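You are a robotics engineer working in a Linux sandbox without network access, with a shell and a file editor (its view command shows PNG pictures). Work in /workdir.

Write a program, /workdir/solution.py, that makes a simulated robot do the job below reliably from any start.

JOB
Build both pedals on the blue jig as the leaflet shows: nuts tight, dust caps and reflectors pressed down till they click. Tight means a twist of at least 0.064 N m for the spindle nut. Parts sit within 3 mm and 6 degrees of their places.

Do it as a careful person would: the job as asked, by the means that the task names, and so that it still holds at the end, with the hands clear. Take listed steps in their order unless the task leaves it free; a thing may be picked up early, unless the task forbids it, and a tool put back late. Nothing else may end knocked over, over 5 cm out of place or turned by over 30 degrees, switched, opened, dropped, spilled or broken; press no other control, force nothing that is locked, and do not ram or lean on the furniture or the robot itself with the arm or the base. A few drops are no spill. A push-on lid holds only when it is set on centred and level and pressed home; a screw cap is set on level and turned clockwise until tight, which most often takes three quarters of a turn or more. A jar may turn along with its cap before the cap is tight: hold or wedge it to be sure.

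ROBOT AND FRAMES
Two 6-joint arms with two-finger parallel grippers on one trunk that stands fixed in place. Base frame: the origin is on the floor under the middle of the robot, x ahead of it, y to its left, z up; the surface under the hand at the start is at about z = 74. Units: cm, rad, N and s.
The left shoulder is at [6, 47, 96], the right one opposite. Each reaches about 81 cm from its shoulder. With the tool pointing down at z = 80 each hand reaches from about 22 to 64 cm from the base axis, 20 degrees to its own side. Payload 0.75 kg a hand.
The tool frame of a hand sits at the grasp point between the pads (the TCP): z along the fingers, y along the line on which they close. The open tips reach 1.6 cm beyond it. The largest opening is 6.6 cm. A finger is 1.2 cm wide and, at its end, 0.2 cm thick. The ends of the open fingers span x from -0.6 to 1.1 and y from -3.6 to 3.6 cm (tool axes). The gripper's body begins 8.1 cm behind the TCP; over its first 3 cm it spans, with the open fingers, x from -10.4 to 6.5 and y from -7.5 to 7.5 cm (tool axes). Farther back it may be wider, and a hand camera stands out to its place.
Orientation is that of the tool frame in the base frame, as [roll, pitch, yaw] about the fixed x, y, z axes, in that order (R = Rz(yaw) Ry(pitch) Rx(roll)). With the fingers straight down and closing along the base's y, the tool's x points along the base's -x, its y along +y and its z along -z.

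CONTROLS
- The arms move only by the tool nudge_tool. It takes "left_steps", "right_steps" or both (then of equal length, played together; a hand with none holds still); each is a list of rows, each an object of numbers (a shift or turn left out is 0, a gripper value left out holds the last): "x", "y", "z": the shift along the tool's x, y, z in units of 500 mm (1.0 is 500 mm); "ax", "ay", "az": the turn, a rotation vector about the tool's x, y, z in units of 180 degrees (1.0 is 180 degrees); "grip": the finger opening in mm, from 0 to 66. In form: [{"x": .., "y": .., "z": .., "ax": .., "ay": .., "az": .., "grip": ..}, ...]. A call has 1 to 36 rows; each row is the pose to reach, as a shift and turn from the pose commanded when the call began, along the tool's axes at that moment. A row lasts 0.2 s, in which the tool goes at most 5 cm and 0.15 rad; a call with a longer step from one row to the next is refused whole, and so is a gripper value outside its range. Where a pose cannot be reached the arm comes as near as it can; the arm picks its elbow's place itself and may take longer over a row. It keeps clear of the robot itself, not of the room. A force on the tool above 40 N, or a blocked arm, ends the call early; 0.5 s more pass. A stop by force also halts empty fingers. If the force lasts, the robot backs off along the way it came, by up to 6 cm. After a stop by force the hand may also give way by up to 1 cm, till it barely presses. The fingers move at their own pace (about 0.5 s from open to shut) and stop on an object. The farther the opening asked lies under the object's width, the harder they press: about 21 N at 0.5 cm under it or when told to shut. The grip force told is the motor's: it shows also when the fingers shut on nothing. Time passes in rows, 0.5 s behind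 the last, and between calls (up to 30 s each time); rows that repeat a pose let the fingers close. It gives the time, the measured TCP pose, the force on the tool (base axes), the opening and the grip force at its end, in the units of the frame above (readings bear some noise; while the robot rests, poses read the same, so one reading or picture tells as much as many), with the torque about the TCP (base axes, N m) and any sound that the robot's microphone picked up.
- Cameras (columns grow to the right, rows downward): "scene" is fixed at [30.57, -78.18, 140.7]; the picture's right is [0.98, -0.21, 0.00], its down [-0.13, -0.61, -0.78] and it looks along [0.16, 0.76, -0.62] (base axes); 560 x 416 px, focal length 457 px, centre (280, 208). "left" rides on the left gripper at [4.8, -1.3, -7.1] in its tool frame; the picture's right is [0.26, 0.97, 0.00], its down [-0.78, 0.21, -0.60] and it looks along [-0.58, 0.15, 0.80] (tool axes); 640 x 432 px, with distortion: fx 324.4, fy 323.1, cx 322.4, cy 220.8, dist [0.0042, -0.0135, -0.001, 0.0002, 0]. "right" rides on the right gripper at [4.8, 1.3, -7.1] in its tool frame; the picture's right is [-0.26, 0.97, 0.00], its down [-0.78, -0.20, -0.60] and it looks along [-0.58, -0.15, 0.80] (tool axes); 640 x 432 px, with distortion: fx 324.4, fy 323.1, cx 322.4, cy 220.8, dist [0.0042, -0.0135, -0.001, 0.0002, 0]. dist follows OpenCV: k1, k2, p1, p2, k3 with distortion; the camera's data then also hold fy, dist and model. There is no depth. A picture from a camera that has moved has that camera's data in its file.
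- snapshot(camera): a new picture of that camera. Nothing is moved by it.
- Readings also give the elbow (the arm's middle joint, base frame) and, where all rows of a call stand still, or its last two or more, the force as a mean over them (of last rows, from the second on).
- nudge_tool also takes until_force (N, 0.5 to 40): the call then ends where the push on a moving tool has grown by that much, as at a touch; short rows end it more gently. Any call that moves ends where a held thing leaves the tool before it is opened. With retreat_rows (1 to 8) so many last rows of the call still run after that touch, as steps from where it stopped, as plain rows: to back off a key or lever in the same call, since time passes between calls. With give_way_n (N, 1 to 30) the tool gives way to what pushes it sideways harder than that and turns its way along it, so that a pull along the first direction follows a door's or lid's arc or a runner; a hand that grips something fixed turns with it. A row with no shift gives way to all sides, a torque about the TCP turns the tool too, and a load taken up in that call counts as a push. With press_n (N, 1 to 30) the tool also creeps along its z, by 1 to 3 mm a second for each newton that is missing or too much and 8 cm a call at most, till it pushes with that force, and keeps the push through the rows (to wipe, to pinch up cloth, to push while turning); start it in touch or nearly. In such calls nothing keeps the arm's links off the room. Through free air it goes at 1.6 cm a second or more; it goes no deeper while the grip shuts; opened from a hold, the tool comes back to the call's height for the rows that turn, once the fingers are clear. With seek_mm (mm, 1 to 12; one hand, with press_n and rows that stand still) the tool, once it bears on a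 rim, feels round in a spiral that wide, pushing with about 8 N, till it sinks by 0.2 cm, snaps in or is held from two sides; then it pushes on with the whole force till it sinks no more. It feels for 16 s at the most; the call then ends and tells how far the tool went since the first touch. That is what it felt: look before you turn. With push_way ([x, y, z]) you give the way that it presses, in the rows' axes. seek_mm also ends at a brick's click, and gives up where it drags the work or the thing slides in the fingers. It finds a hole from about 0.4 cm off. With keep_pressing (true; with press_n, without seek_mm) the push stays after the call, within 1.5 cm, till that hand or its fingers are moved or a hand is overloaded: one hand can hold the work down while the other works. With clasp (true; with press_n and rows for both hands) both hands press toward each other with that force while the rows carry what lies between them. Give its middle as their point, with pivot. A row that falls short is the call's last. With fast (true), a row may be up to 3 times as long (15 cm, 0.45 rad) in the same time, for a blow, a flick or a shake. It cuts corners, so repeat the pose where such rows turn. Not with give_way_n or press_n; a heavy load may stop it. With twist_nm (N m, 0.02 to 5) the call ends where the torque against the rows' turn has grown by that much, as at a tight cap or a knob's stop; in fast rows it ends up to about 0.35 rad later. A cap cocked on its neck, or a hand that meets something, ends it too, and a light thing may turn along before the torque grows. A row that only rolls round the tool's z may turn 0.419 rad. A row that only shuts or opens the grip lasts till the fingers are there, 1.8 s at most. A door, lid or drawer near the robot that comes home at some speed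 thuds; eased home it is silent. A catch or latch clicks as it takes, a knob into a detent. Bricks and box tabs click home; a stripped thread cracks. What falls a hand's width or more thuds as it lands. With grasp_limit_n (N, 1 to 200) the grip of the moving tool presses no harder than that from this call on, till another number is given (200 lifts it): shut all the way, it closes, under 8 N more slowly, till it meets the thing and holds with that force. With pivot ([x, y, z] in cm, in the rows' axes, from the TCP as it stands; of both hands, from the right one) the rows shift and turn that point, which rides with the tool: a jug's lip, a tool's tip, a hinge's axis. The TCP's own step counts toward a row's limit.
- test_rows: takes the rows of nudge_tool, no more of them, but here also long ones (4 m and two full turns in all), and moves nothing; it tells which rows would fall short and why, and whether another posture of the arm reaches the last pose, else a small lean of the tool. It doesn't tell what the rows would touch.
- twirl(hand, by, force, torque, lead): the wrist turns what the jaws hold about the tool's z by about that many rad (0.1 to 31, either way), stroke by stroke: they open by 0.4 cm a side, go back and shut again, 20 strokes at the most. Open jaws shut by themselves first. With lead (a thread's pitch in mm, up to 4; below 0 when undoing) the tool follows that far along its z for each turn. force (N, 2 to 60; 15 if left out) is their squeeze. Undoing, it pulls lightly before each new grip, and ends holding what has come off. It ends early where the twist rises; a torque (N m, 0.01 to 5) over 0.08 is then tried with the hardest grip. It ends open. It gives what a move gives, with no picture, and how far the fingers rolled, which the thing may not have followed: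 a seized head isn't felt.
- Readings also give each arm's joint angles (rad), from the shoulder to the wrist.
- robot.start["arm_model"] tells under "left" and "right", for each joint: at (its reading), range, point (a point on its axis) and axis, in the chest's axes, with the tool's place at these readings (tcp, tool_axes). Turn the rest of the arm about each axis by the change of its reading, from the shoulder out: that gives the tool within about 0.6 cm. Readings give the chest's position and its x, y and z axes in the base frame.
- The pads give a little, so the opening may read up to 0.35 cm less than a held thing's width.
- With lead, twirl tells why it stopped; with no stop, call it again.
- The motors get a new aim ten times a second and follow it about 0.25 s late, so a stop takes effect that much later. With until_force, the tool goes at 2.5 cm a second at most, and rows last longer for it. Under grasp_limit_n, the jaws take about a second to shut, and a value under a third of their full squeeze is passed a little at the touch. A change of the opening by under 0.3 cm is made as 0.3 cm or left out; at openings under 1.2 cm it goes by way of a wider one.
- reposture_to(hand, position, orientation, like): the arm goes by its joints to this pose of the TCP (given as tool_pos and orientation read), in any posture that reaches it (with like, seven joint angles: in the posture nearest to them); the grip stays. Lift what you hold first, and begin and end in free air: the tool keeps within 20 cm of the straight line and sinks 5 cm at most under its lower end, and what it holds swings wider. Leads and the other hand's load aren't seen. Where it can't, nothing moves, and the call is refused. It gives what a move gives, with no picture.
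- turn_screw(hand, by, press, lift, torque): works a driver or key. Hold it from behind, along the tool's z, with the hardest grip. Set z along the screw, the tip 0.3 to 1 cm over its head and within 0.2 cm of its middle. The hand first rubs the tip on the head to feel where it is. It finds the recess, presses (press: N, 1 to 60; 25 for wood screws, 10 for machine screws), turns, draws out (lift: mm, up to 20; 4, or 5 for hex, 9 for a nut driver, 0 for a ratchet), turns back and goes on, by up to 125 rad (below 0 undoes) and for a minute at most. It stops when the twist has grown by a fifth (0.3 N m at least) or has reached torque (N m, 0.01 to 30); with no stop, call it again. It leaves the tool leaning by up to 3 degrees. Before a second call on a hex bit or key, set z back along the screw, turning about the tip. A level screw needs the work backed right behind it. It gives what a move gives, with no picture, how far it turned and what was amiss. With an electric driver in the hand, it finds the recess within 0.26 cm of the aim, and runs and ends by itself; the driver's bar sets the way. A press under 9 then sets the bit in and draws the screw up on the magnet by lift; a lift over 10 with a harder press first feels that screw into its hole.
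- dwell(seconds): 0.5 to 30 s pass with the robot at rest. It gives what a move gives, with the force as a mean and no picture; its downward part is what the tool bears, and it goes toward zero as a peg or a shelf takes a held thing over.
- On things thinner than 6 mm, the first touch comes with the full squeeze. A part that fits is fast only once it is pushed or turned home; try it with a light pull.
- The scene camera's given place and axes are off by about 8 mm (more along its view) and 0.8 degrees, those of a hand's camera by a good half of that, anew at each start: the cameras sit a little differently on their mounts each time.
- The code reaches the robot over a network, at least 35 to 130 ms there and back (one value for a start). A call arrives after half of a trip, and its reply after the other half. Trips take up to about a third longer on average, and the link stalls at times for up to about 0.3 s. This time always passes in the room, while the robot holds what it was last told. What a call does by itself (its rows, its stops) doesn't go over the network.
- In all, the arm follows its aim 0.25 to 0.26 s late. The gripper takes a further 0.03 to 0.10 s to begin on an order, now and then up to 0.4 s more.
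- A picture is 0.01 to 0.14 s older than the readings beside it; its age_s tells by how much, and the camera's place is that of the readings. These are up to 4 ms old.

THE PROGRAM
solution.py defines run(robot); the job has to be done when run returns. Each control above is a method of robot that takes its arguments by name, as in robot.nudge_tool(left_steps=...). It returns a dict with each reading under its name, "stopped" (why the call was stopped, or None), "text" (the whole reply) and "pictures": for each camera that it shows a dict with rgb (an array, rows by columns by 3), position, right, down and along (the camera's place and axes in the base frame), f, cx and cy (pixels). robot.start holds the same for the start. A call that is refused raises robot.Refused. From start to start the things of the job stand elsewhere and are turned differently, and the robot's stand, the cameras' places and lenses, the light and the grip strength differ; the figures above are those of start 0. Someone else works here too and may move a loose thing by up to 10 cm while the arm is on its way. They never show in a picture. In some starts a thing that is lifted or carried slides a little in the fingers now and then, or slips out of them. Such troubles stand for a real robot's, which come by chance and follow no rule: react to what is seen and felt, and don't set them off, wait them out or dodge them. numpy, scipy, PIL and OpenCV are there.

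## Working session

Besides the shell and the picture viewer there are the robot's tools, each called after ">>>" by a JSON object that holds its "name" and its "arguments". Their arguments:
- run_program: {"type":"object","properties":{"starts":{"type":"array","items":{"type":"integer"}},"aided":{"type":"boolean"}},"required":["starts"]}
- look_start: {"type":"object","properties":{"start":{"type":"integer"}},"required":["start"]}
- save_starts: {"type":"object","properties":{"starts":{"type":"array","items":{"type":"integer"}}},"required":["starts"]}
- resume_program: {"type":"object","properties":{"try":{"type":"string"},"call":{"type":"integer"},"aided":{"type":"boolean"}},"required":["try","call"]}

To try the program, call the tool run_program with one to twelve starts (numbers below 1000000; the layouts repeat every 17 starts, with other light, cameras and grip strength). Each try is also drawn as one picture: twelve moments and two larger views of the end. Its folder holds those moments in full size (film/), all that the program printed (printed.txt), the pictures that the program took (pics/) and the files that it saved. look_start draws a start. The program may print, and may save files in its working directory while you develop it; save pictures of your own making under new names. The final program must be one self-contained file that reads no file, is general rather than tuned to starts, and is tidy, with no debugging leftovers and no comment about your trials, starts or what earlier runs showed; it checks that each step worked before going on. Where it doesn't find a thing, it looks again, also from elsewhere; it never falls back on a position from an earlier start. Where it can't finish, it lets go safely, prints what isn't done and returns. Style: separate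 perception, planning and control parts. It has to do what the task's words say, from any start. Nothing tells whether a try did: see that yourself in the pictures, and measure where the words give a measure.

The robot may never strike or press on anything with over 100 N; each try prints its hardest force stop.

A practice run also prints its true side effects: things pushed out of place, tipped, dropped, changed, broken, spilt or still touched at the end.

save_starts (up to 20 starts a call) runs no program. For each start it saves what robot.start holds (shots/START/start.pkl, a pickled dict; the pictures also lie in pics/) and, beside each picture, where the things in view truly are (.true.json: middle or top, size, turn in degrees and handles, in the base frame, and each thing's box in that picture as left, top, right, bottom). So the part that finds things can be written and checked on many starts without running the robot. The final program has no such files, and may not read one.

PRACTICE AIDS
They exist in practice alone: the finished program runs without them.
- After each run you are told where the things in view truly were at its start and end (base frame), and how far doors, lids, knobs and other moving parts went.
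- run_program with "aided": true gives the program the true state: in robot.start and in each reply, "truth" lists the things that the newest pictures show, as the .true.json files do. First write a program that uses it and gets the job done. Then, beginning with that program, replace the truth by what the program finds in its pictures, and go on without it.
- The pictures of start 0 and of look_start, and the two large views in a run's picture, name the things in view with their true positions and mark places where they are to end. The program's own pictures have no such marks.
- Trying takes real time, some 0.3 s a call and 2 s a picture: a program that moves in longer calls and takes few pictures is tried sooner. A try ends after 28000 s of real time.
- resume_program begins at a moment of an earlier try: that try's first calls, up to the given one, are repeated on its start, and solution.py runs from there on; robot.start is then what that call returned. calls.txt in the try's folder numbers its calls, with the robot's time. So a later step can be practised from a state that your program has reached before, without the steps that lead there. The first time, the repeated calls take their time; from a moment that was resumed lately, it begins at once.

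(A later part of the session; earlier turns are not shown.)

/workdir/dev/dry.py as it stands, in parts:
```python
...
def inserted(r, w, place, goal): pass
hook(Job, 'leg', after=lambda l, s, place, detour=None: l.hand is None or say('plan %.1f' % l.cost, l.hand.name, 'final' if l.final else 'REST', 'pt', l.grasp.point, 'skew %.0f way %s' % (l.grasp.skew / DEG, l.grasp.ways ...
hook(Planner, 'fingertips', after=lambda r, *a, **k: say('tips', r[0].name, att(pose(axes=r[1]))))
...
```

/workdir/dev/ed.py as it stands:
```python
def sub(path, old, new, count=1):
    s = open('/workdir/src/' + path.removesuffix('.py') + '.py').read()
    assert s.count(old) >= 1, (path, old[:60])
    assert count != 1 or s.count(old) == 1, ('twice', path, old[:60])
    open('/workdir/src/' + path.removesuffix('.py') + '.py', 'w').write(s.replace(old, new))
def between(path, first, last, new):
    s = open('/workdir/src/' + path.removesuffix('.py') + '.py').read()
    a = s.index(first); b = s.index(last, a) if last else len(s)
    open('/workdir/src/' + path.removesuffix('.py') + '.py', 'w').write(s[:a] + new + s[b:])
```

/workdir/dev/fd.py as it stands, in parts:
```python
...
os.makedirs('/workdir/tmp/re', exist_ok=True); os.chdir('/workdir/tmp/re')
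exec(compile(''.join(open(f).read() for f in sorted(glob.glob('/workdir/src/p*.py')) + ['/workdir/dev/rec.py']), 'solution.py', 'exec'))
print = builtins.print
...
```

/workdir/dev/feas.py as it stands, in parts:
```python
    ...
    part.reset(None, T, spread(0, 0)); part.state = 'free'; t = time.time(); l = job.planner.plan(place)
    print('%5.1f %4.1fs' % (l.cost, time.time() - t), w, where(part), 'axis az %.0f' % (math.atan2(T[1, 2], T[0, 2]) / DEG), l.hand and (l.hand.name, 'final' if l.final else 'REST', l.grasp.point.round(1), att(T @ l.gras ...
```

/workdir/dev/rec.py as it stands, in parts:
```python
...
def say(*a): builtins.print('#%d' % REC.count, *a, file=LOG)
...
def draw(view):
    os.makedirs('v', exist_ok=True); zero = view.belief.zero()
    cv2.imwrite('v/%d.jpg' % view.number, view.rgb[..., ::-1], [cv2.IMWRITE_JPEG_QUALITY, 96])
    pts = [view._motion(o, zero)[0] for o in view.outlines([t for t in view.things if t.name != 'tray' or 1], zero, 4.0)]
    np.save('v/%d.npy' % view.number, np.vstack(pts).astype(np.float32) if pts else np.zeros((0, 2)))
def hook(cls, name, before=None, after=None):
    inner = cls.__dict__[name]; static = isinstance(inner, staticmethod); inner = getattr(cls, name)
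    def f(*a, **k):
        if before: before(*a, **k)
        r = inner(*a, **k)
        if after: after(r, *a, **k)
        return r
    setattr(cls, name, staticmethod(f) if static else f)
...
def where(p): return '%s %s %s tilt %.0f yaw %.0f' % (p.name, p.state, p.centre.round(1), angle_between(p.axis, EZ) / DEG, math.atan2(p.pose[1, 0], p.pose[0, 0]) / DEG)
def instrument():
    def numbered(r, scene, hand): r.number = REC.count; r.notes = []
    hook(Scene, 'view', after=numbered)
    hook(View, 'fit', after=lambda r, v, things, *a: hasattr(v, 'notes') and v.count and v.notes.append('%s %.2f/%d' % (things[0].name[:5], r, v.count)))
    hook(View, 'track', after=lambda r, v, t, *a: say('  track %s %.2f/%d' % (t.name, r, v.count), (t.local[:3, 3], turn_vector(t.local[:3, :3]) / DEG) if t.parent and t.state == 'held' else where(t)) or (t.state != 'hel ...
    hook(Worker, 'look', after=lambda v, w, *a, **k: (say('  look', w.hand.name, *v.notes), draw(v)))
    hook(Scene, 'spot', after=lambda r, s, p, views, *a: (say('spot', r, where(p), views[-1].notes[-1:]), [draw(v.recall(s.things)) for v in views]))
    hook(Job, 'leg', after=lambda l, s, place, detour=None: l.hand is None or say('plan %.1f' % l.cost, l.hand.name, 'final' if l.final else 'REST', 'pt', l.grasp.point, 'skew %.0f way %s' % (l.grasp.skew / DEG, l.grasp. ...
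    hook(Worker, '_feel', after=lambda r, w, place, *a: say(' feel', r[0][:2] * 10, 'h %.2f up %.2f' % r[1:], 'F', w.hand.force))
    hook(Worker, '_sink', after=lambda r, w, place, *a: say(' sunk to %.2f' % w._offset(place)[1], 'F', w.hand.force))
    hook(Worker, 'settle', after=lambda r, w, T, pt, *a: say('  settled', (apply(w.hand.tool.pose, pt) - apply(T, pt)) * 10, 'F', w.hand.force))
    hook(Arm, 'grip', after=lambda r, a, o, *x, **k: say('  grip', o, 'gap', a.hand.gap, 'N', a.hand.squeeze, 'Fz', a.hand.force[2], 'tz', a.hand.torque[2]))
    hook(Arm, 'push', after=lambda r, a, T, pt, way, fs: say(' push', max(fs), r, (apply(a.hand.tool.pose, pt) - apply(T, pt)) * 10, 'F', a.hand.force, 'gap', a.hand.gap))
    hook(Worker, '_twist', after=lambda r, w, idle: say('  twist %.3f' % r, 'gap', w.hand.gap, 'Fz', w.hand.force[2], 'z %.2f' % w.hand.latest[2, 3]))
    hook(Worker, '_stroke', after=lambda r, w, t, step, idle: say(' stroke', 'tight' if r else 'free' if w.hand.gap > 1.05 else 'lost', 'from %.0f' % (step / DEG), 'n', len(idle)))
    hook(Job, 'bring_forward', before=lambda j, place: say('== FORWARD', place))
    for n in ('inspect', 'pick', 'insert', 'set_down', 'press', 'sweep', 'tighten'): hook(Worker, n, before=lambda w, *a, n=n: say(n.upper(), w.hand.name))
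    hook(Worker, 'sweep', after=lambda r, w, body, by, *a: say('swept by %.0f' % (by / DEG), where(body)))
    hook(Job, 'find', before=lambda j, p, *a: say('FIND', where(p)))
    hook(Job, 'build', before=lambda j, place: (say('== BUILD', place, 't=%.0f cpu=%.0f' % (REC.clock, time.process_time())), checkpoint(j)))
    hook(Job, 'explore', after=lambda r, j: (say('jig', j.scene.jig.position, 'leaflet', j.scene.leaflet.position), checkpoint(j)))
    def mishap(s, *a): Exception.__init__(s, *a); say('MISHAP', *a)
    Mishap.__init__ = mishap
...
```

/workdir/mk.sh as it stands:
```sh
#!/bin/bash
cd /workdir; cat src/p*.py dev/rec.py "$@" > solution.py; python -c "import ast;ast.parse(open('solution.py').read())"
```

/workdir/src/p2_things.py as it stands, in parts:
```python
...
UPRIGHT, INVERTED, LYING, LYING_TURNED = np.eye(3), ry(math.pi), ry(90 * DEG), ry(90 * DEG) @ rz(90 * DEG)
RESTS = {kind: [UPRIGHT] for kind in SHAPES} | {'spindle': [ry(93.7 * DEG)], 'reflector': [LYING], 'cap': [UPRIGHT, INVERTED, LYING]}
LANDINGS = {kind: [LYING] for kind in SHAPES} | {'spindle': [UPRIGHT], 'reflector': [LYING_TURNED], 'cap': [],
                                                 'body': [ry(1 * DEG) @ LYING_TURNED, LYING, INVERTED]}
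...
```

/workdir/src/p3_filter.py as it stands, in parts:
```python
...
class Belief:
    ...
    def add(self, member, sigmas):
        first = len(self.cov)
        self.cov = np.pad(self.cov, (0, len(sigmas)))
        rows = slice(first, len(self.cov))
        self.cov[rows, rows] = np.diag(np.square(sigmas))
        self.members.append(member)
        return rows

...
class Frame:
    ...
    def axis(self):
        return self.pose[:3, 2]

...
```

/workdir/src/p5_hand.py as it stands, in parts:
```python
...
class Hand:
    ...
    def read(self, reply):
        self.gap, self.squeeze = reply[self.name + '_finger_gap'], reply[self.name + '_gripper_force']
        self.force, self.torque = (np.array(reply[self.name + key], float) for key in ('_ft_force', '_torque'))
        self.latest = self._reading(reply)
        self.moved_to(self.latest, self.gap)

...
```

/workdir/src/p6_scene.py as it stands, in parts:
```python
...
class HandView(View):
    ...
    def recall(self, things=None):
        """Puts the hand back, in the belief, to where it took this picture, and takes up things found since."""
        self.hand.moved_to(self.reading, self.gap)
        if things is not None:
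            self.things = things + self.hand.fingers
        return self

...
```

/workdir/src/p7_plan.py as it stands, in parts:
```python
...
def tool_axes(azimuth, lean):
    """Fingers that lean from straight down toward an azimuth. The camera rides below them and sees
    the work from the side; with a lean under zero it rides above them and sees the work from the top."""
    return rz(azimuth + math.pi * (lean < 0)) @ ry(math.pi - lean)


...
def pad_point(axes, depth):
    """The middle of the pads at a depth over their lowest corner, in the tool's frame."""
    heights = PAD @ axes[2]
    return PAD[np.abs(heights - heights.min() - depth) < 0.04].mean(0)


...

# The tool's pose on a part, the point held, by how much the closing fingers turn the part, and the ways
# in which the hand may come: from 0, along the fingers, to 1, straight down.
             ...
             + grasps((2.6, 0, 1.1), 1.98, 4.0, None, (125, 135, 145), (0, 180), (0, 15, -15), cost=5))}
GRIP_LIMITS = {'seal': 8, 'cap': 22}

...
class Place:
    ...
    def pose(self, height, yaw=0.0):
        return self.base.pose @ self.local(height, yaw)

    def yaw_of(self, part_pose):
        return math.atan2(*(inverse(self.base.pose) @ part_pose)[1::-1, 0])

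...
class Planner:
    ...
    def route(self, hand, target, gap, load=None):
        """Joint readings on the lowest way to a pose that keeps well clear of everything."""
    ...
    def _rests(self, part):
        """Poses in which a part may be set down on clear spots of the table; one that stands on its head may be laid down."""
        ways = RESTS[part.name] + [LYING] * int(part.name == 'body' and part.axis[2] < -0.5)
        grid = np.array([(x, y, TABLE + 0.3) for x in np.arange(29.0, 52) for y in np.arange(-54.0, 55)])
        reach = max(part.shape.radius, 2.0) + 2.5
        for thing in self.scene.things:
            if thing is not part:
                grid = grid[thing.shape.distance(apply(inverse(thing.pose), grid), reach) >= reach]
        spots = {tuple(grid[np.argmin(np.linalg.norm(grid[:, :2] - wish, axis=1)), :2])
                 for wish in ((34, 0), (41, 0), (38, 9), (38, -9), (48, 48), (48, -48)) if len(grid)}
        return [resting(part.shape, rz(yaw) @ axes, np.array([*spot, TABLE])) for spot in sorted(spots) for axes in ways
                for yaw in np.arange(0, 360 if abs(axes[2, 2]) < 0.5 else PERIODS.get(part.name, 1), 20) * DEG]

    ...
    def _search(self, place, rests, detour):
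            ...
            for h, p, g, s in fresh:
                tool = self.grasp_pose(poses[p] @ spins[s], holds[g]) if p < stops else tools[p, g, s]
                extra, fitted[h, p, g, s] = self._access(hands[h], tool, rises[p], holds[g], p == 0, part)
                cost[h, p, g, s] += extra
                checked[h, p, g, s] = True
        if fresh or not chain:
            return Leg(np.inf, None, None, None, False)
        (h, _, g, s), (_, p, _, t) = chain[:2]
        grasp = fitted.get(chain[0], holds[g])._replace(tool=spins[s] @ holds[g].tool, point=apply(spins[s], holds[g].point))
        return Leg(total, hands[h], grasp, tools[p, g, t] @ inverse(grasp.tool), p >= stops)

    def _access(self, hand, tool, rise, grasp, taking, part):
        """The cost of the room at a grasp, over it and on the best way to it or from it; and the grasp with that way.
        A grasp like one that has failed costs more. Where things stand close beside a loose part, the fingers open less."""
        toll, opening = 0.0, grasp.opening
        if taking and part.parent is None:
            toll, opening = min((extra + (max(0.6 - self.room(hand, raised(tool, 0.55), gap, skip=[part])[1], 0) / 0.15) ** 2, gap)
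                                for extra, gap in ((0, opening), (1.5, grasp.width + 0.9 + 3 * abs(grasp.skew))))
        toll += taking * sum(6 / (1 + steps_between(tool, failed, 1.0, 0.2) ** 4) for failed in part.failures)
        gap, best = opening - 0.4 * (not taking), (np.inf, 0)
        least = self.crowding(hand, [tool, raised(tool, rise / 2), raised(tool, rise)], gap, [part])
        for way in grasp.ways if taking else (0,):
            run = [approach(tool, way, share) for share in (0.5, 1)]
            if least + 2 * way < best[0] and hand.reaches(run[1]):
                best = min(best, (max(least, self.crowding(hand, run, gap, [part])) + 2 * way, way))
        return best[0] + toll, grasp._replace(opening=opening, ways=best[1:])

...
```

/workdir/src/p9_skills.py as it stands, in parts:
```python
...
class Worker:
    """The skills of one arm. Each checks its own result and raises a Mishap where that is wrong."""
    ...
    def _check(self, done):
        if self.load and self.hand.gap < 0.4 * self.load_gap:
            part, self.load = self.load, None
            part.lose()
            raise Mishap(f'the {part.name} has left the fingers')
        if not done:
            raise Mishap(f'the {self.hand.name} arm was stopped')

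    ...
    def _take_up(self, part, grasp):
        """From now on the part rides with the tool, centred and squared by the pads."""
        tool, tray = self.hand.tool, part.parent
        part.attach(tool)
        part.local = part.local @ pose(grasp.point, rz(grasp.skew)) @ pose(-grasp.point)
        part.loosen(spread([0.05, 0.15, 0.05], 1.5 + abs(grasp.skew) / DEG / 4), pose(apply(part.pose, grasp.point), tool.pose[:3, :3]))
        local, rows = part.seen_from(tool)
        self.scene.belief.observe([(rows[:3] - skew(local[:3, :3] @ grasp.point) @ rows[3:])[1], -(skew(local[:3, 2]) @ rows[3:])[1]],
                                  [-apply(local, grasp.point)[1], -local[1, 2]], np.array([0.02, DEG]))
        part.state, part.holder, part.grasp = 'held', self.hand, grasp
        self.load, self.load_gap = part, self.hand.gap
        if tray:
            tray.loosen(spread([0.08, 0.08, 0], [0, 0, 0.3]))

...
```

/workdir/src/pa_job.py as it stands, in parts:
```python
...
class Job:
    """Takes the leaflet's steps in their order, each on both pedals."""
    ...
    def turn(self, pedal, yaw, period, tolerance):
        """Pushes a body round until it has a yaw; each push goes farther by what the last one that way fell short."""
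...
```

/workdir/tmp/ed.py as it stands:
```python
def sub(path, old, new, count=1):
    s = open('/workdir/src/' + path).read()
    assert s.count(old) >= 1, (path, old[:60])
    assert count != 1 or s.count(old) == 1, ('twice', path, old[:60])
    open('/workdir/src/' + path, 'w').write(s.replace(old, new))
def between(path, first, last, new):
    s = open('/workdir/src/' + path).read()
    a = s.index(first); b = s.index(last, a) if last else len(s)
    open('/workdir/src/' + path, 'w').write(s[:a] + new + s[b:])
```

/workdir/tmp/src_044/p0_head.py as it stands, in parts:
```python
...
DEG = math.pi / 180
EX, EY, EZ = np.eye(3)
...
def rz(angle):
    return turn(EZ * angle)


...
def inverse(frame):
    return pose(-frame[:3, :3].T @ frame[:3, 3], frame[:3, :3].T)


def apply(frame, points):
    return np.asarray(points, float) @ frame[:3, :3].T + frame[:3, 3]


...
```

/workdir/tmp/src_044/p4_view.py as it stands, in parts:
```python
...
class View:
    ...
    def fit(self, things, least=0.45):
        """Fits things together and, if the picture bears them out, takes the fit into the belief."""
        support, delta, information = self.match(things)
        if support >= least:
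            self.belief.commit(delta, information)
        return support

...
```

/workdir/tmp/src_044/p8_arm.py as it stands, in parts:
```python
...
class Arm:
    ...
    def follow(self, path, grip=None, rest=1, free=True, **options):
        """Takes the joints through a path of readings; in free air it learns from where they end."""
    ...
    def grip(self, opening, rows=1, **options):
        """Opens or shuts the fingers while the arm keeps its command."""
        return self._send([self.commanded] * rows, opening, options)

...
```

```bash
cd /workdir/dev; python - <<'EOF'
from ed import *
between('p7_plan', '# The tool\'s pose on a part', 'GRIP_LIMITS', '''# The tool's pose on a part, the point held, the turn that the closing fingers give the part, and the ways
# in which the hand may come: from 0, along the fingers, to 1, straight down.
Grasp = collections.namedtuple('Grasp', 'tool point width opening skew cost ways')


def grasps(point, width, opening, depth, leans, azimuths=(0,), skews=(0,), about=EZ, cost=0.0):
    """Grasps of a point from many ways, in degrees; with no depth, by the very ends of the fingers.
    They are skewed about z for a part that stands, and about x for one that lies."""
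    result = []
    for lean, sign, azimuth, skew in itertools.product(leans, (1, -1), azimuths, skews):
        vector = rz(azimuth * DEG) @ about * skew * DEG
        axes = turn(vector) @ tool_axes(azimuth * DEG, sign * lean * DEG)
        pad = pad_point(axes * np.sign(90 - lean), depth) if depth else np.array([0.3, 0, 1.2])
        result.append(Grasp(pose(point - axes @ pad, axes), np.array(point, float), width, opening, vector,
                            cost + (skew / 14) ** 2, (0, 0.5, 1) if depth else (0,)))
    return result


# The grasps with a cost are for parts that stand awkwardly or have fallen over.
LEANS, SKEWS = (26, 33, 40, 47, 54), (0, 10, -10, 20, -20)
GRASPS = {
    'spindle': (grasps((0, 0, 4.2), 1.12, 3.0, 1.15, (35, 42, 49, 55), range(0, 60, 10))
                + grasps((0, 0, 4.2), 1.12, 2.6, None, (45, 60, 75, 90, 105, 120, 135), (0, 20, 40), cost=3)
                + grasps((0, 0, 7.5), 0.9, 2.2, None, (45, 60, 75, 90, 105, 120, 135), (0, 20, 40), cost=5)
                + grasps((0, 0, 4.6), 1.1, 4.0, None, (45, 60, 120, 135), (0, 20, 40), (25, -25, 45, -45), EX, cost=5)),
    'seal': grasps((0, 0, 0.15), 2.1, 3.4, 0.55, LEANS),
    'inner bearing': grasps((0, 0, 0.25), 2.14, 3.4, 0.65, LEANS),
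    'outer bearing': grasps((0, 0, 0.25), 1.62, 3.0, 0.5, LEANS),
    'washer': grasps((0, 0, 0.1), 1.6, 3.0, 0.45, LEANS),
    'nut': (grasps((0, 0, 0.3), 1.3, 2.8, 0.5, LEANS, (30,), SKEWS)
            + grasps((0, 0, 0.3), 1.4, 2.8, None, (40, 50, 60, 75, 90, 110), cost=8)),
    'cap': (grasps((0, 0, 1.1), 2.58, 4.0, 0.7, (*LEANS, 61, 68, 126, 133, 140))
            + grasps((0, 0, 1.5), 2.58, 3.8, 0.5, range(38, 54, 2), (0, 5), cost=2)),
    'reflector': (grasps((0, 0, 5.7), 0.44, 2.4, 0.6, (24, 30, 36, 42, 48, 54), (90,))
                  + grasps((0, 0, 5.6), 1.3, 2.8, 0.5, (38, 45, 52), cost=3)
                  + grasps((0, 0, 3.0), 1.28, 3.6, None, (45, 60, 90, 120, 135), (0,), (0, 25, -25, 45, -45), EX, cost=9)),
    'body': (grasps((0, 0, 8.0), 2.04, 4.5, 1.1, (12, *LEANS, 61), skews=SKEWS)
             + grasps((2.6, 0, 7.9), 1.98, 4.5, 0.9, (*LEANS, 61), (0, 180), SKEWS, cost=2)
             + grasps((0, 0, 8.65), 2.06, 3.4, 0.22, (40, 47, 54, 61, 68), range(40, 150, 10), cost=4)
             + grasps((0, 0, 5.7), 1.82, 3.2, None, (58, 64, 70), (90,), cost=7)
             + grasps((0, 0, 2.9), 1.82, 3.2, None, (90, 110, 122), (90,), cost=9)
             + grasps((0, 0, 0.2), 2.56, 3.8, None, (112, 125, 140), (70, 90, 110), cost=9)
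             + grasps((2.6, 0, 1.1), 1.98, 4.0, None, (125, 135, 145), (0, 180), (0, 15, -15), cost=5)
             + grasps((-3.7, 0, 4.5), 1.98, 4.8, None, (45, 60, 90, 120, 135), (0,), (0, 25, -25), EX, cost=9))}
''')
sub('p7_plan', "grasp.width + 0.9 + 3 * abs(grasp.skew)", "grasp.width + 0.9 + 3 * np.linalg.norm(grasp.skew)")
sub('p7_plan', '''        grasp = fitted.get(chain[0], holds[g])._replace(tool=spins[s] @ holds[g].tool, point=apply(spins[s], holds[g].point))
''', '''        grasp = fitted.get(chain[0], holds[g])
        grasp = grasp._replace(tool=spins[s] @ grasp.tool, point=apply(spins[s], grasp.point), skew=apply(spins[s], grasp.skew))
''')
sub('p7_plan', '''; one that stands on its head may be laid down."""
        ways = RESTS[part.name] + [LYING] * int(part.name == 'body' and part.axis[2] < -0.5)
''', '''; a body that has fallen over may be laid down."""
        ways = RESTS[part.name] + (LANDINGS['body'][:2] if part.name == 'body' and part.axis[2] < 0.5 else [])
''')
sub('p9_skills', "pose(grasp.point, rz(grasp.skew))", "pose(grasp.point, turn(grasp.skew))")
sub('p9_skills', "1.5 + abs(grasp.skew) / DEG / 4", "1.5 + np.linalg.norm(grasp.skew) / DEG / 4")
EOF
cd ..; sed -i 's|l.grasp.skew / DEG|np.linalg.norm(l.grasp.skew) / DEG|' dev/rec.py dev/dry.py; sed -i 's/l.grasp.point.round(1), att/l.grasp.point.round(1), round(np.linalg.norm(l.grasp.skew) \/ DEG), att/' dev/feas.py
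export OMP_NUM_THREADS=1; (python dev/feas.py spindle 24 > tmp/f1.out 2>&1 & python dev/feas.py body 30 > tmp/f2.out 2>&1; wait); cat tmp/f1.out; awk '$1>10 || $1=="inf" || $1=="Traceback"' tmp/f2.out
```

```text
 24.7  1.2s 0 spindle free [63.1 11.  74.8] tilt 94 yaw 158 axis az -22 ('left', 'REST', array([0. , 0. , 4.2]), 0, 'az -22 lean 26 at [61.  11.9 76.1]')
  inf  1.2s 0 spindle free [ 72.  -22.8  74.8] tilt 94 yaw 42 axis az -138 None
 11.9  1.1s 0 spindle free [54.1 26.1 76.2] tilt 94 yaw -72 axis az 108 ('left', 'final', array([0. , 0. , 7.5]), 0, 'az -72 lean -34 at [53.5 28.1 76.9]')
  inf  3.6s 0 spindle free [ 63.4 -20.6  74.8] tilt 94 yaw -14 axis az 166 None
  inf  0.4s 0 spindle free [63.8  4.  74.8] tilt 94 yaw 84 axis az -96 None
 25.5  0.8s 0 spindle free [ 61.3 -18.1  74.8] tilt 94 yaw -87 axis az 93 ('right', 'REST', array([0. , 0. , 4.2]), 0, 'az 93 lean -41 at [ 61.5 -21.2  75.6]')
  9.0  0.8s 0 spindle free [55.2 16.4 76.2] tilt 94 yaw 19 axis az -161 ('left', 'final', array([0. , 0. , 4.2]), 0, 'az 19 lean 39 at [57.3 17.2 76.2]')
 29.4  1.1s 0 spindle free [ 65.3 -14.7  74.8] tilt 94 yaw 148 axis az -32 ('right', 'REST', array([0. , 0. , 4.6]), 25, 'az -5 lean -42 at [ 62.8 -13.8  75.6]')
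 10.7  0.8s 0 spindle free [65.8 33.  76.2] tilt 94 yaw -65 axis az 115 ('left', 'final', array([0. , 0. , 4.2]), 0, 'az -65 lean -39 at [66.5 31.5 76.2]')
 13.8  0.2s 0 spindle free [64.  -9.2 74.8] tilt 94 yaw -10 axis az 170 ('right', 'final', array([0. , 0. , 7.5]), 0, 'az 19 lean -34 at [61.9 -9.1 75.5]')
  inf  0.2s 0 spindle free [84.7 21.6 74.8] tilt 94 yaw -121 axis az 59 None
  inf  0.5s 0 spindle free [61.9 -4.6 74.8] tilt 94 yaw 108 axis az -72 None
  2.7  0.1s 0 spindle free [41.7 14.1 74.8] tilt 94 yaw -8 axis az 172 ('left', 'final', array([0. , 0. , 4.2]), 0, 'az -8 lean -39 at [43.3 13.9 74.8]')
  5.4  0.3s 0 spindle free [41.4 -3.4 74.8] tilt 94 yaw 92 axis az -88 ('right', 'final', array([0. , 0. , 4.2]), 0, 'az 92 lean -39 at [41.4 -1.7 74.8]')
 14.6  2.7s 0 spindle free [56.9 20.4 76.2] tilt 94 yaw -57 axis az 123 ('left', 'final', array([0. , 0. , 7.5]), 0, 'az -57 lean -34 at [55.7 22.2 76.9]')
  7.4  0.5s 0 spindle free [ 52.1 -29.3  76.2] tilt 94 yaw -88 axis az 92 ('right', 'final', array([0. , 0. , 4.2]), 0, 'az -88 lean -34 at [ 52.1 -30.5  77.1]')
  4.3  0.3s 0 spindle free [48.6 25.7 76.2] tilt 94 yaw 27 axis az -153 ('left', 'final', array([0. , 0. , 4.2]), 0, 'az 27 lean -45 at [50.1 26.4 76.3]')
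  5.7  0.3s 0 spindle free [ 61.4 -13.2  74.8] tilt 94 yaw 48 axis az -132 ('right', 'final', array([0. , 0. , 4.2]), 0, 'az 48 lean -39 at [ 62.6 -12.   74.8]')
  inf  0.2s 0 spindle free [69.8 10.5 74.8] tilt 94 yaw 62 axis az -118 None
 35.6  0.4s 0 spindle free [ 64.1 -12.2  74.8] tilt 94 yaw -47 axis az 133 ('right', 'final', array([0. , 0. , 4.6]), 25, 'az -2 lean 42 at [ 64.6 -13.5  75.9]')
  inf  0.2s 0 spindle free [67.3  8.4 74.8] tilt 94 yaw 45 axis az -135 None
 35.4  1.0s 0 spindle free [63.9 -7.8 74.8] tilt 94 yaw -85 axis az 95 ('right', 'REST', array([0. , 0. , 4.6]), 25, 'az 68 lean 42 at [ 63.8 -10.1  76. ]')
 26.5  1.7s 0 spindle free [61.5 27.6 76.2] tilt 94 yaw 144 axis az -36 ('left', 'REST', array([0. , 0. , 4.2]), 0, 'az 144 lean 4 at [59.7 29.  77.5]')
  5.3  0.1s 0 spindle free [45.5 -4.3 74.8] tilt 94 yaw 55 axis az -125 ('right', 'final', array([0. , 0. , 4.2]), 0, 'az 55 lean -39 at [46.4 -2.9 74.8]')
 27.9  0.8s 3 body free [63.5 -1.3 78.4] tilt 180 yaw 114 axis az -66 ('left', 'REST', array([2.6, 0. , 1.1]), 0, 'az -66 lean -55 at [62.   2.1 82. ]')
 24.7  0.8s 3 body free [ 58.7 -20.7  79.7] tilt 180 yaw -131 axis az 49 ('right', 'REST', array([2.6, 0. , 1.1]), 0, 'az 49 lean 45 at [ 56.6 -23.2  84.1]')
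 26.7  0.9s 2 body free [ 63.7 -16.3  78.8] tilt 90 yaw -25 axis az -25 ('right', 'REST', array([-2.6,  0. ,  1.1]), 0, 'az -25 lean 35 at [ 60.4 -14.7  82.5]')
 24.2  0.9s 3 body free [ 61.1 -41.3  78.4] tilt 180 yaw 74 axis az -106 ('right', 'REST', array([-2.6,  0. ,  1.1]), 0, 'az 74 lean -45 at [ 60.  -44.9  82.2]')
 34.6  1.4s 1 body free [66.2  6.6 75.2] tilt 91 yaw 54 axis az -36 ('left', 'REST', array([0. , 0. , 0.2]), 0, 'az -36 lean 34 at [62.5  9.3 76.5]')
 24.8  0.8s 3 body free [34.2 15.1 78.4] tilt 180 yaw -21 axis az 159 ('left', 'REST', array([2.6, 0. , 1.1]), 0, 'az -21 lean 45 at [36.  14.4 82.7]')
 19.6  0.6s 2 body free [ 51.  -33.2  80.1] tilt 90 yaw 31 axis az 31 ('right', 'final', array([-3.7,  0. ,  4.5]), 25, 'az -124 lean 30 at [ 51.4 -32.8  85. ]')
 24.1  0.8s 3 body free [52.1 27.3 79.7] tilt 180 yaw 27 axis az -153 ('left', 'REST', array([-2.6,  0. ,  1.1]), 0, 'az 27 lean -45 at [48.9 25.6 83.6]')
 28.4  0.8s 3 body free [ 69.4 -22.6  78.4] tilt 180 yaw -40 axis az 140 ('right', 'REST', array([2.6, 0. , 1.1]), 15, 'az -25 lean -55 at [ 70.3 -23.8  82. ]')
 28.9  0.7s 3 body free [63.8  3.3 78.4] tilt 180 yaw -85 axis az 95 ('left', 'REST', array([-2.6,  0. ,  1.1]), 15, 'az -70 lean -55 at [63.2  7.  82. ]')
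 24.4  0.6s 2 body free [ 60.2 -26.9  80.1] tilt 90 yaw -13 axis az -13 ('right', 'REST', array([-2.6,  0. ,  1.1]), 0, 'az -13 lean 35 at [ 56.6 -26.1  83.9]')
 24.7  0.6s 3 body free [61.7 27.8 79.7] tilt 180 yaw -90 axis az 90 ('left', 'REST', array([-2.6,  0. ,  1.1]), 0, 'az -90 lean 45 at [61.7 31.1 84.1]')
 48.6  2.9s 2 body free [61.1 -5.4 78.8] tilt 90 yaw 107 axis az 107 ('right', 'REST', array([-3.7,  0. ,  4.5]), 25, 'az 82 lean -45 at [60.9 -6.3 83.1]')
 27.3  1.3s 3 body free [ 61.5 -54.5  78.4] tilt 180 yaw -9 axis az 171 ('right', 'REST', array([-2.6,  0. ,  1.1]), 0, 'az -9 lean 35 at [ 58.5 -54.   82.8]')
 24.1  0.6s 3 body free [34.3 15.3 78.4] tilt 180 yaw -81 axis az 99 ('left', 'REST', array([-2.6,  0. ,  1.1]), 0, 'az -81 lean 45 at [33.8 18.5 82.7]')
 12.0  0.6s 2 body free [47.3 -7.8 78.8] tilt 90 yaw 72 axis az 72 ('left', 'final', array([-2.6,  0. ,  7.9]), 10, 'az -94 lean 36 at [48.4 -4.2 81.3]')
```

```bash
cd /workdir; cat > dev/drop.py <<'EOF'
def prepare(job):
    """practice of the recovery: some parts are let go once on their way"""
    seed = int(abs(job.robot.start['left_tool_pos'][0] * 1e4 + job.robot.start['pictures']['left']['f'] * 1e3)); rng = np.random.default_rng(seed + SALT); side = 1 if seed % 2 else -1
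    dropped = set()
    def some(r, j): j.places = [p for p in j.places if (BOTH or p.pedal.side == side) and Job.STEPS.index(p.kind) <= Job.STEPS.index(LAST)]
    hook(Job, 'explore', after=some)
    Job.tighten = lambda j, place: None
    Job.straighten = lambda j, pedal: None
    inner = Worker.insert
    def insert(w, place, goal):
        if place.part not in dropped and place.end != -1 and place.kind in KINDS:
            dropped.add(place.part); part = place.part
            path = w.planner.route(w.hand, place.pose(place.fit.entry + 1.6, place.yaw_of(goal)) @ inverse(part.local), w.hand.gap, part)
            k = int(rng.integers(1, max(2, len(path) - 2)))
            w.arm.follow(path[:k]); w.arm.follow(path[k:k + 2], grip=part.grasp.width + 1); w.arm.follow(path[k + 2:] or path[-1:]); w.arm.grip(0)
            say('DROP', where(part), k, len(path)); w.load_gap = 99; w._check(False)
        inner(w, place, goal)
    Worker.insert = insert
    def stop(*a):
        if REC.clock > LIMIT: raise Halt
    hook(Job, 'build', before=stop); hook(Job, 'find', before=stop)
EOF
echo "SALT, BOTH, LAST, KINDS, LIMIT = 0, True, 'body', ('spindle', 'body'), 1300" > tmp/opt.py
python - <<'EOF'
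s = open('/workdir/dev/rec.py').read()
s = s.replace("""after=lambda r, s, p, views, *a: (say('spot', r, where(p), views[-1].notes[-1:]), [draw(v.recall(s.things)) for v in views]))""",
 """after=lambda r, s, p, views, *a: (say('spot', r, where(p), [(v.number, v.notes[-1]) for v in views[-3:] if v.notes]), [draw(v.recall(s.things)) for v in views]))
    hook(Hunt, 'leads', after=lambda r, h, *a: say('leads', [apply(T, h.shape.middle).round(1) for T in r]))""")
open('/workdir/dev/rec.py', 'w').write(s)
EOF
./mk.sh tmp/opt.py dev/drop.py; python -c "import solution"
```

```text
(no output)
```

>>> {"name": "run_program", "arguments": {"starts": [112,113,114,115,116,117,118,119]}}

```text
start 112: the program ran to its end; ended at 47 s after 28 calls; force stops 0; side effects: none; picture: runs/045_start112/film.png
truly, at the start (base frame, cm): pedal spindle middle [54.5, 17.4, 81.7], turned -88.0 degrees; dust seal middle [39.3, 16.9, 76.4], turned -88.0 degrees; inner bearing middle [39.1, 22.7, 76.5], turned -88.0 degrees; pedal body middle [49.5, 12.4, 76.8], turned -176.0 degrees; outer bearing middle [38.9, 28.5, 76.5], turned -88.0 degrees; spindle washer middle [38.7, 34.3, 76.4], turned -88.0 degrees; pedal spindle middle [62.7, -25.7, 81.7], turned -77.0 degrees; dust seal middle [47.9, -29.0, 76.4], turned -77.0 degrees; inner bearing middle [49.1, -34.7, 76.5], turned -77.0 degrees; pedal body middle [67.6, -41.7, 79.8], turned -131.0 degrees; outer bearing middle [50.4, -40.3, 76.5], turned -77.0 degrees; spindle nut middle [46.5, 17.1, 76.6], turned -88.0 degrees; dust cap middle [69.6, 30.8, 75.0], turned -156.0 degrees; pedal reflector middle [46.0, 28.9, 78.5], turned -88.0 degrees; pedal reflector middle [45.8, 34.7, 78.5], turned -88.0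 degrees; spindle nut middle [54.9, -27.5, 76.6], turned -77.0 degrees
truly, at the end (base frame, cm): pedal spindle middle [54.5, 17.4, 81.7], turned -88.0 degrees; dust seal middle [39.3, 16.9, 76.4], turned -88.0 degrees; inner bearing middle [39.1, 22.7, 76.5], turned -88.0 degrees; pedal body middle [49.5, 12.4, 76.8], turned -176.0 degrees; pedal spindle middle [62.7, -25.7, 81.7], turned -77.0 degrees; dust seal middle [47.9, -29.0, 76.4], turned -77.0 degrees; inner bearing middle [49.1, -34.7, 76.5], turned -77.0 degrees; pedal body middle [67.6, -41.7, 79.8], turned -131.0 degrees; spindle nut middle [46.5, 17.1, 76.6], turned -88.0 degrees; dust cap middle [69.6, 30.8, 75.0], turned -156.0 degrees; pedal reflector middle [46.0, 28.9, 78.5], turned -88.0 degrees; pedal reflector middle [45.8, 34.7, 78.5], turned -88.0 degrees; dust cap middle [38.2, -34.4, 75.0], turned -97.0 degrees; pedal reflector middle [57.4, -39.0, 78.5], turned -77.0 degrees; pedal reflector middle [58.7, -44.6, 78.5], turned -77.0 degrees; pedal parts board middle [57.6, -35.9, 76.2], turned -77.0 degrees
s %s %s tilt %.0f yaw %.0f' % (p.name, p.state, p.centre.round(1), angle_between(p.axis, EZ) / DEG, math.atan2(p.pose[1, 0], p.pose[0, 0]) / DEG)
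                                                                  ^^^^^^^
AttributeError: 'Thing' object has no attribute 'state'. Did you mean: 'shape'?

Not done: the whole job.

start 113: the program ran to its end; ended at 1310 s after 1011 calls; force stops 0; side effects: none; picture: runs/045_start113/film.png
truly, at the start (base frame, cm): pedal spindle middle [67.7, 23.3, 81.7], turned -86.0 degrees; dust seal middle [52.5, 22.2, 76.4], turned -86.0 degrees; inner bearing middle [52.1, 28.0, 76.5], turned -86.0 degrees; pedal body middle [40.2, 18.9, 78.4], turned 113.0 degrees; outer bearing middle [51.6, 33.7, 76.5], turned -86.0 degrees; spindle washer middle [51.2, 39.5, 76.4], turned -86.0 degrees; pedal spindle middle [60.4, -14.6, 81.7], turned -95.0 degrees; dust seal middle [45.3, -13.3, 76.4], turned -95.0 degrees; inner bearing middle [44.8, -19.1, 76.5], turned -95.0 degrees; pedal body middle [37.9, -25.2, 78.4], turned 59.0 degrees; outer bearing middle [44.3, -24.9, 76.5], turned -95.0 degrees; spindle washer middle [43.8, -30.6, 76.4], turned -95.0 degrees; spindle nut middle [59.7, 22.7, 76.6], turned -86.0 degrees; dust cap middle [57.2, 48.7, 75.0], turned 86.0 degrees; pedal reflector middle [58.8, 34.5, 78.5], turned -86.0 degrees; pedal reflector middle [58.3, 40.3, 78.5], turned -86.0 degrees
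truly, at the end (base frame, cm): pedal spindle middle [46.8, 52.1, 74.8], turned -8.0 degrees; dust seal middle [52.5, 22.2, 76.4], turned -86.0 degrees; inner bearing middle [52.1, 28.0, 76.5], turned -86.0 degrees; pedal body middle [40.2, 18.9, 78.4], turned 113.0 degrees; outer bearing middle [51.6, 33.7, 76.5], turned -86.0 degrees; spindle washer middle [51.2, 39.5, 76.4], turned -86.0 degrees; pedal spindle middle [60.4, -14.6, 81.7], turned -95.0 degrees; dust seal middle [45.3, -13.3, 76.4], turned -95.0 degrees; inner bearing middle [44.8, -19.1, 76.5], turned -95.0 degrees; pedal body middle [37.9, -25.2, 78.4], turned 59.0 degrees; outer bearing middle [44.3, -24.9, 76.5], turned -95.0 degrees; spindle washer middle [43.8, -30.6, 76.4], turned -95.0 degrees; spindle nut middle [59.7, 22.7, 76.6], turned -86.0 degrees; dust cap middle [57.2, 48.7, 75.0], turned 86.0 degrees; pedal reflector middle [58.8, 34.5, 78.5], turned -86.0 degrees; pedal reflector middle [58.3, 40.3, 78.5], turned -86.0 degrees
Not done: the left pedal's spindle, the right pedal's spindle, the left pedal's seal, the

start 114: the program ran to its end; ended at 1481 s after 1002 calls; force stops 0; side effects: none; picture: runs/045_start114/film.png
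truly, at the start (base frame, cm): pedal spindle middle [66.4, 22.0, 81.7], turned -94.0 degrees; dust seal middle [51.3, 23.1, 76.4], turned -94.0 degrees; inner bearing middle [51.6, 28.9, 76.5], turned -94.0 degrees; pedal body middle [66.9, 9.4, 78.4], turned 59.0 degrees; outer bearing middle [52.0, 34.7, 76.5], turned -94.0 degrees; pedal spindle middle [60.9, -20.8, 81.7], turned -103.0 degrees; dust seal middle [46.0, -17.4, 76.4], turned -103.0 degrees; inner bearing middle [44.8, -23.1, 76.5], turned -103.0 degrees; pedal body middle [43.5, -41.8, 78.4], turned 11.0 degrees; outer bearing middle [43.5, -28.7, 76.5], turned -103.0 degrees; spindle washer middle [42.2, -34.4, 76.4], turned -103.0 degrees; spindle nut middle [58.4, 22.6, 76.6], turned -94.0 degrees; dust cap middle [48.5, 13.1, 75.0], turned 47.0 degrees; pedal reflector middle [59.2, 34.4, 78.5], turned -94.0 degrees; pedal reflector middle [59.6, 40.2, 78.5], turned -94.0 degrees; spindle nut middle [53.1, -19.0, 76.6], turned -103.0 degrees
truly, at the end (base frame, cm): pedal spindle middle [44.9, 9.2, 80.3], turned -18.0 degrees; dust seal middle [51.3, 23.1, 76.4], turned -94.0 degrees; inner bearing middle [51.7, 28.9, 76.5], turned -94.0 degrees; pedal body middle [66.7, 10.1, 78.4], turned 30.0 degrees; outer bearing middle [52.0, 34.7, 76.5], turned -94.0 degrees; spindle washer middle [52.4, 40.4, 76.4], turned -94.0 degrees; pedal spindle middle [60.9, -20.8, 81.7], turned -103.0 degrees; dust seal middle [46.0, -17.4, 76.4], turned -103.0 degrees; inner bearing middle [44.8, -23.1, 76.5], turned -103.0 degrees; pedal body middle [43.5, -41.8, 78.4], turned 11.0 degrees; outer bearing middle [43.5, -28.7, 76.5], turned -103.0 degrees; spindle washer middle [42.2, -34.4, 76.4],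 turned -103.0 degrees; spindle nut middle [58.4, 22.6, 76.6], turned -94.0 degrees; dust cap middle [48.5, 13.1, 75.0], turned 47.0 degrees; pedal reflector middle [59.2, 34.4, 78.5], turned -94.0 degrees; pedal reflector middle [59.6, 40.2, 78.5], turned -94.0 degrees
Not done: the left pedal's spindle, the right pedal's spindle, the left pedal's seal, the

start 115: the program ran to its end; ended at 1588 s after 1127 calls; force stops 0; side effects: none; picture: runs/045_start115/film.png
truly, at the start (base frame, cm): pedal spindle middle [65.7, 22.0, 81.7], turned -91.0 degrees; dust seal middle [50.5, 22.2, 76.4], turned -91.0 degrees; inner bearing middle [50.5, 28.0, 76.5], turned -91.0 degrees; pedal body middle [63.4, 10.0, 78.4], turned 125.0 degrees; outer bearing middle [50.6, 33.8, 76.5], turned -91.0 degrees; pedal spindle middle [64.9, -19.4, 81.7], turned -88.0 degrees; dust seal middle [49.7, -19.8, 76.4], turned -88.0 degrees; inner bearing middle [49.9, -25.6, 76.5], turned -88.0 degrees; pedal body middle [69.0, -3.7, 78.4], turned 126.0 degrees; outer bearing middle [50.0, -31.4, 76.5], turned -88.0 degrees; spindle washer middle [50.2, -37.2, 76.4], turned -88.0 degrees; spindle nut middle [57.7, 22.1, 76.6], turned -91.0 degrees; dust cap middle [45.0, 7.7, 75.0], turned 85.0 degrees; pedal reflector middle [57.8, 33.9, 78.5], turned -91.0 degrees; pedal reflector middle [57.9, 39.7, 78.5], turned -91.0 degrees; spindle nut middle [56.9, -19.6, 76.6], turned -88.0 degrees
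truly, at the end (base frame, cm): pedal spindle middle [42.1, 52.5, 80.3], turned 143.0 degrees; dust seal middle [50.4, 22.2, 76.4], turned -91.0 degrees; inner bearing middle [50.5, 28.0, 76.5], turned -91.0 degrees; pedal body middle [63.4, 10.0, 78.4], turned 125.0 degrees; outer bearing middle [50.6, 33.8, 76.5], turned -91.0 degrees; spindle washer middle [50.7, 39.6, 76.4], turned -91.0 degrees; pedal spindle middle [64.9, -19.4, 81.7], turned -88.0 degrees; dust seal middle [49.7, -19.8, 76.4], turned -88.0 degrees; inner bearing middle [49.9, -25.6, 76.5], turned -88.0 degrees; pedal body middle [69.0, -3.7, 78.4], turned 126.0 degrees; outer bearing middle [50.0, -31.4, 76.5], turned -88.0 degrees; spindle washer middle [50.2, -37.2, 76.4], turned -88.0 degrees; dust cap middle [45.0, 7.7, 75.0], turned 85.0 degrees; pedal reflector middle [57.8, 33.9, 78.5], turned -91.0 degrees; pedal reflector middle [57.9, 39.6, 78.5], turned -91.0 degrees; spindle nut middle [56.9, -19.6, 76.6], turned -88.0 degrees
Not done: the left pedal's spindle, the right pedal's spindle, the left pedal's seal, the

start 116: the program ran to its end; ended at 1585 s after 1203 calls; force stops 0; side effects: none; picture: runs/045_start116/film.png
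truly, at the start (base frame, cm): pedal spindle middle [63.8, 10.3, 81.7], turned -100.0 degrees; dust seal middle [48.8, 12.8, 76.4], turned -100.0 degrees; inner bearing middle [49.8, 18.5, 76.5], turned -100.0 degrees; pedal body middle [37.6, 21.6, 78.4], turned -54.0 degrees; outer bearing middle [50.8, 24.2, 76.5], turned -100.0 degrees; spindle washer middle [51.7, 29.9, 76.4], turned -100.0 degrees; pedal spindle middle [52.9, -21.2, 81.7], turned -91.0 degrees; dust seal middle [37.7, -20.8, 76.4], turned -91.0 degrees; inner bearing middle [37.6, -26.6, 76.5], turned -91.0 degrees; pedal body middle [60.6, -6.0, 78.4], turned -142.0 degrees; outer bearing middle [37.4, -32.4, 76.5], turned -91.0 degrees; spindle washer middle [37.3, -38.2, 76.4], turned -91.0 degrees; spindle nut middle [55.9, 11.6, 76.6], turned -100.0 degrees; dust cap middle [38.9, 4.3, 75.0], turned -10.0 degrees; pedal reflector middle [57.9, 23.2, 78.5], turned -100.0 degrees; pedal reflector middle [58.9, 28.9, 78.5], turned -100.0 degrees
truly, at the end (base frame, cm): pedal spindle middle [44.0, -1.1, 80.3], turned 26.0 degrees; dust seal middle [48.9, 15.1, 75.5], turned -110.0 degrees; inner bearing middle [49.7, 18.5, 76.5], turned -100.0 degrees; pedal body middle [37.6, 21.6, 78.4], turned -54.0 degrees; outer bearing middle [50.7, 24.2, 76.5], turned -100.0 degrees; spindle washer middle [51.7, 30.0, 76.4], turned -100.0 degrees; pedal spindle middle [52.9, -21.2, 81.7], turned -91.0 degrees; dust seal middle [37.7, -20.8, 76.4], turned -91.0 degrees; inner bearing middle [37.6, -26.6, 76.5], turned -91.0 degrees; pedal body middle [60.6, -6.0, 78.4], turned -142.0 degrees; outer bearing middle [37.4, -32.4, 76.5], turned -91.0 degrees; spindle washer middle [37.3, -38.2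, 76.4], turned -91.0 degrees; spindle nut middle [55.9, 11.6, 76.6], turned -100.0 degrees; dust cap middle [38.9, 4.3, 75.0], turned -10.0 degrees; pedal reflector middle [57.9, 23.2, 78.5], turned -100.0 degrees; pedal reflector middle [58.8, 28.9, 78.5], turned -100.0 degrees
Not done: the left pedal's spindle, the right pedal's spindle, the left pedal's seal, the

start 117: the program ran to its end; ended at 105 s after 54 calls; force stops 0; side effects: none; picture: runs/045_start117/film.png
truly, at the start (base frame, cm): pedal spindle middle [68.1, 27.0, 81.7], turned -65.0 degrees; dust seal middle [54.4, 20.5, 76.4], turned -65.0 degrees; inner bearing middle [51.9, 25.8, 76.5], turned -65.0 degrees; pedal body middle [38.2, 32.7, 75.1], turned 116.0 degrees; outer bearing middle [49.4, 31.0, 76.5], turned -65.0 degrees; spindle washer middle [46.9, 36.3, 76.4], turned -65.0 degrees; pedal spindle middle [57.8, -22.1, 81.7], turned -91.0 degrees; dust seal middle [42.6, -21.9, 76.4], turned -91.0 degrees; inner bearing middle [42.5, -27.7, 76.5], turned -91.0 degrees; pedal body middle [69.8, -28.4, 78.4], turned 91.0 degrees; outer bearing middle [42.4, -33.5, 76.5], turned -91.0 degrees; spindle washer middle [42.3, -39.3, 76.4], turned -91.0 degrees; spindle nut middle [60.9, 23.6, 76.6], turned -65.0 degrees; dust cap middle [63.4, 30.0, 76.4], turned -9.0 degrees; pedal reflector middle [55.8, 34.3, 78.5], turned -65.0 degrees; pedal reflector middle [53.3, 39.5, 78.5], turned -65.0 degrees
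truly, at the end (base frame, cm): pedal spindle middle [49.2, 14.4, 82.2], turned -144.0 degrees; dust seal middle [36.3, 20.3, 76.4], turned -105.0 degrees; inner bearing middle [37.7, 25.9, 76.5], turned -105.0 degrees; pedal body middle [31.8, 35.3, 75.1], turned 87.0 degrees; outer bearing middle [39.2, 31.5, 76.5], turned -105.0 degrees; spindle washer middle [40.7, 37.1, 76.4], turned -105.0 degrees; pedal spindle middle [57.8, -22.1, 81.7], turned -91.0 degrees; dust seal middle [42.6, -21.9, 76.4], turned -91.0 degrees; inner bearing middle [42.5, -27.7, 76.5], turned -91.0 degrees; pedal body middle [69.8, -28.4, 78.4], turned 91.0 degrees; dust cap middle [49.2, 21.8, 76.4], turned -48.0 degrees; pedal reflector middle [46.2, 29.9, 78.5], turned -105.0 degrees; pedal reflector middle [47.7, 35.5, 78.5], turned -105.0 degrees; dust cap middle [61.2, -10.8, 75.0], turned 64.0 degrees; pedal reflector middle [49.6, -33.8, 78.5], turned -91.0 degrees; pedal reflector middle [49.5, -39.6, 78.5], turned -91.0 degrees
s %s %s tilt %.0f yaw %.0f' % (p.name, p.state, p.centre.round(1), angle_between(p.axis, EZ) / DEG, math.atan2(p.pose[1, 0], p.pose[0, 0]) / DEG)
                                                                  ^^^^^^^
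AttributeError: 'Thing' object has no attribute 'state'. Did you mean: 'shape'?

Not done: the left pedal's spindle, the right pedal's spindle, the left pedal's seal, the

start 118: the program ran to its end; ended at 1625 s after 1087 calls; force stops 0; side effects: none; picture: runs/045_start118/film.png
truly, at the start (base frame, cm): pedal spindle middle [51.4, 19.2, 81.7], turned -107.0 degrees; dust seal middle [36.8, 23.5, 76.4], turned -107.0 degrees; inner bearing middle [38.4, 29.0, 76.5], turned -107.0 degrees; pedal body middle [37.0, 48.6, 78.4], turned -151.0 degrees; outer bearing middle [40.1, 34.6, 76.5], turned -107.0 degrees; pedal spindle middle [62.1, -14.7, 81.7], turned -85.0 degrees; dust seal middle [47.0, -16.1, 76.4], turned -85.0 degrees; inner bearing middle [47.5, -21.9, 76.5], turned -85.0 degrees; pedal body middle [63.5, -39.7, 78.4], turned 35.0 degrees; outer bearing middle [48.0, -27.6, 76.5], turned -85.0 degrees; spindle washer middle [48.6, -33.4, 76.4], turned -85.0 degrees; spindle nut middle [43.7, 21.4, 76.6], turned -107.0 degrees; dust cap middle [59.6, 44.4, 75.0], turned 101.0 degrees; pedal reflector middle [47.0, 32.7, 78.5], turned -107.0 degrees; pedal reflector middle [48.7, 38.3, 78.5], turned -107.0 degrees; spindle nut middle [54.2, -15.4, 76.6], turned -85.0 degrees
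truly, at the end (base frame, cm): pedal spindle middle [54.0, 7.8, 81.5], turned -90.0 degrees; pedal body middle [37.0, 48.6, 78.4], turned -151.0 degrees; pedal spindle middle [48.6, -48.0, 74.8], turned 134.0 degrees; dust seal middle [47.0, -16.1, 76.4], turned -85.0 degrees; inner bearing middle [47.5, -21.9, 76.5], turned -85.0 degrees; pedal body middle [63.5, -39.7, 78.4], turned 35.0 degrees; outer bearing middle [48.0, -27.6, 76.5], turned -85.0 degrees; spindle washer middle [48.6, -33.4, 76.4], turned -85.0 degrees; dust cap middle [59.6, 44.4, 75.0], turned 101.0 degrees; spindle nut middle [54.2, -15.5, 76.6], turned -85.0 degrees; dust cap middle [47.2, 9.2, 75.0], turned 168.0 degrees; pedal reflector middle [55.2, -27.2, 78.5], turned -85.0 degrees; pedal reflector middle [55.7, -33.0, 78.5], turned -85.0 degrees; pedal parts board middle [47.0, 29.6, 76.2], turned -107.0 degrees
Not done: the right pedal's spindle, the left pedal's seal, the right pedal's seal, the le

start 119: the program ran to its end; ended at 1088 s after 587 calls; force stops 0; side effects: none; picture: runs/045_start119/film.png
truly, at the start (base frame, cm): pedal spindle middle [50.8, 17.9, 81.7], turned -96.0 degrees; dust seal middle [35.7, 19.4, 76.4], turned -96.0 degrees; inner bearing middle [36.3, 25.2, 76.5], turned -96.0 degrees; pedal body middle [55.4, 38.2, 79.8], turned -166.0 degrees; outer bearing middle [36.8, 30.9, 76.5], turned -96.0 degrees; spindle washer middle [37.4, 36.7, 76.4], turned -96.0 degrees; pedal spindle middle [64.0, -16.2, 81.7], turned -88.0 degrees; dust seal middle [48.8, -16.8, 76.4], turned -88.0 degrees; inner bearing middle [49.0, -22.6, 76.5], turned -88.0 degrees; pedal body middle [43.6, -5.1, 78.4], turned 62.0 degrees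; outer bearing middle [49.2, -28.4, 76.5], turned -88.0 degrees; spindle washer middle [49.4, -34.2, 76.4], turned -88.0 degrees; spindle nut middle [42.9, 18.7, 76.6], turned -96.0 degrees; dust cap middle [45.2, 44.1, 75.0], turned 4.0 degrees; pedal reflector middle [44.0, 30.4, 78.5], turned -96.0 degrees; pedal reflector middle [44.6, 36.2, 78.5], turned -96.0 degrees
truly, at the end (base frame, cm): pedal spindle middle [48.9, 39.1, 76.0], turned 3.0 degrees; dust seal middle [35.7, 19.4, 76.4], turned -96.0 degrees; inner bearing middle [36.3, 25.1, 76.5], turned -96.0 degrees; pedal body middle [55.4, 38.2, 79.8], turned -166.0 degrees; outer bearing middle [36.8, 30.9, 76.5], turned -96.0 degrees; pedal spindle middle [69.8, -3.9, 74.8], turned 14.0 degrees; dust seal middle [48.8, -16.8, 76.4], turned -88.0 degrees; inner bearing middle [49.0, -22.6, 76.5], turned -88.0 degrees; pedal body middle [43.1, -6.4, 78.4], turned 47.0 degrees; outer bearing middle [49.2, -28.4, 76.5], turned -88.0 degrees; spindle washer middle [49.5, -34.2, 76.4], turned -88.0 degrees; spindle nut middle [42.9, 18.7, 76.6], turned -96.0 degrees; dust cap middle [45.2, 44.1, 75.0], turned 4.0 degrees; pedal reflector middle [44.0, 30.4, 78.5], turned -96.0 degrees; pedal reflector middle [44.6, 36.2, 78.5], turned -96.0 degrees; spindle nut middle [56.0, -16.6, 76.6], turned -88.0 degrees
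Not done: the left pedal's spindle, the right pedal's spindle, the left pedal's seal, the
```

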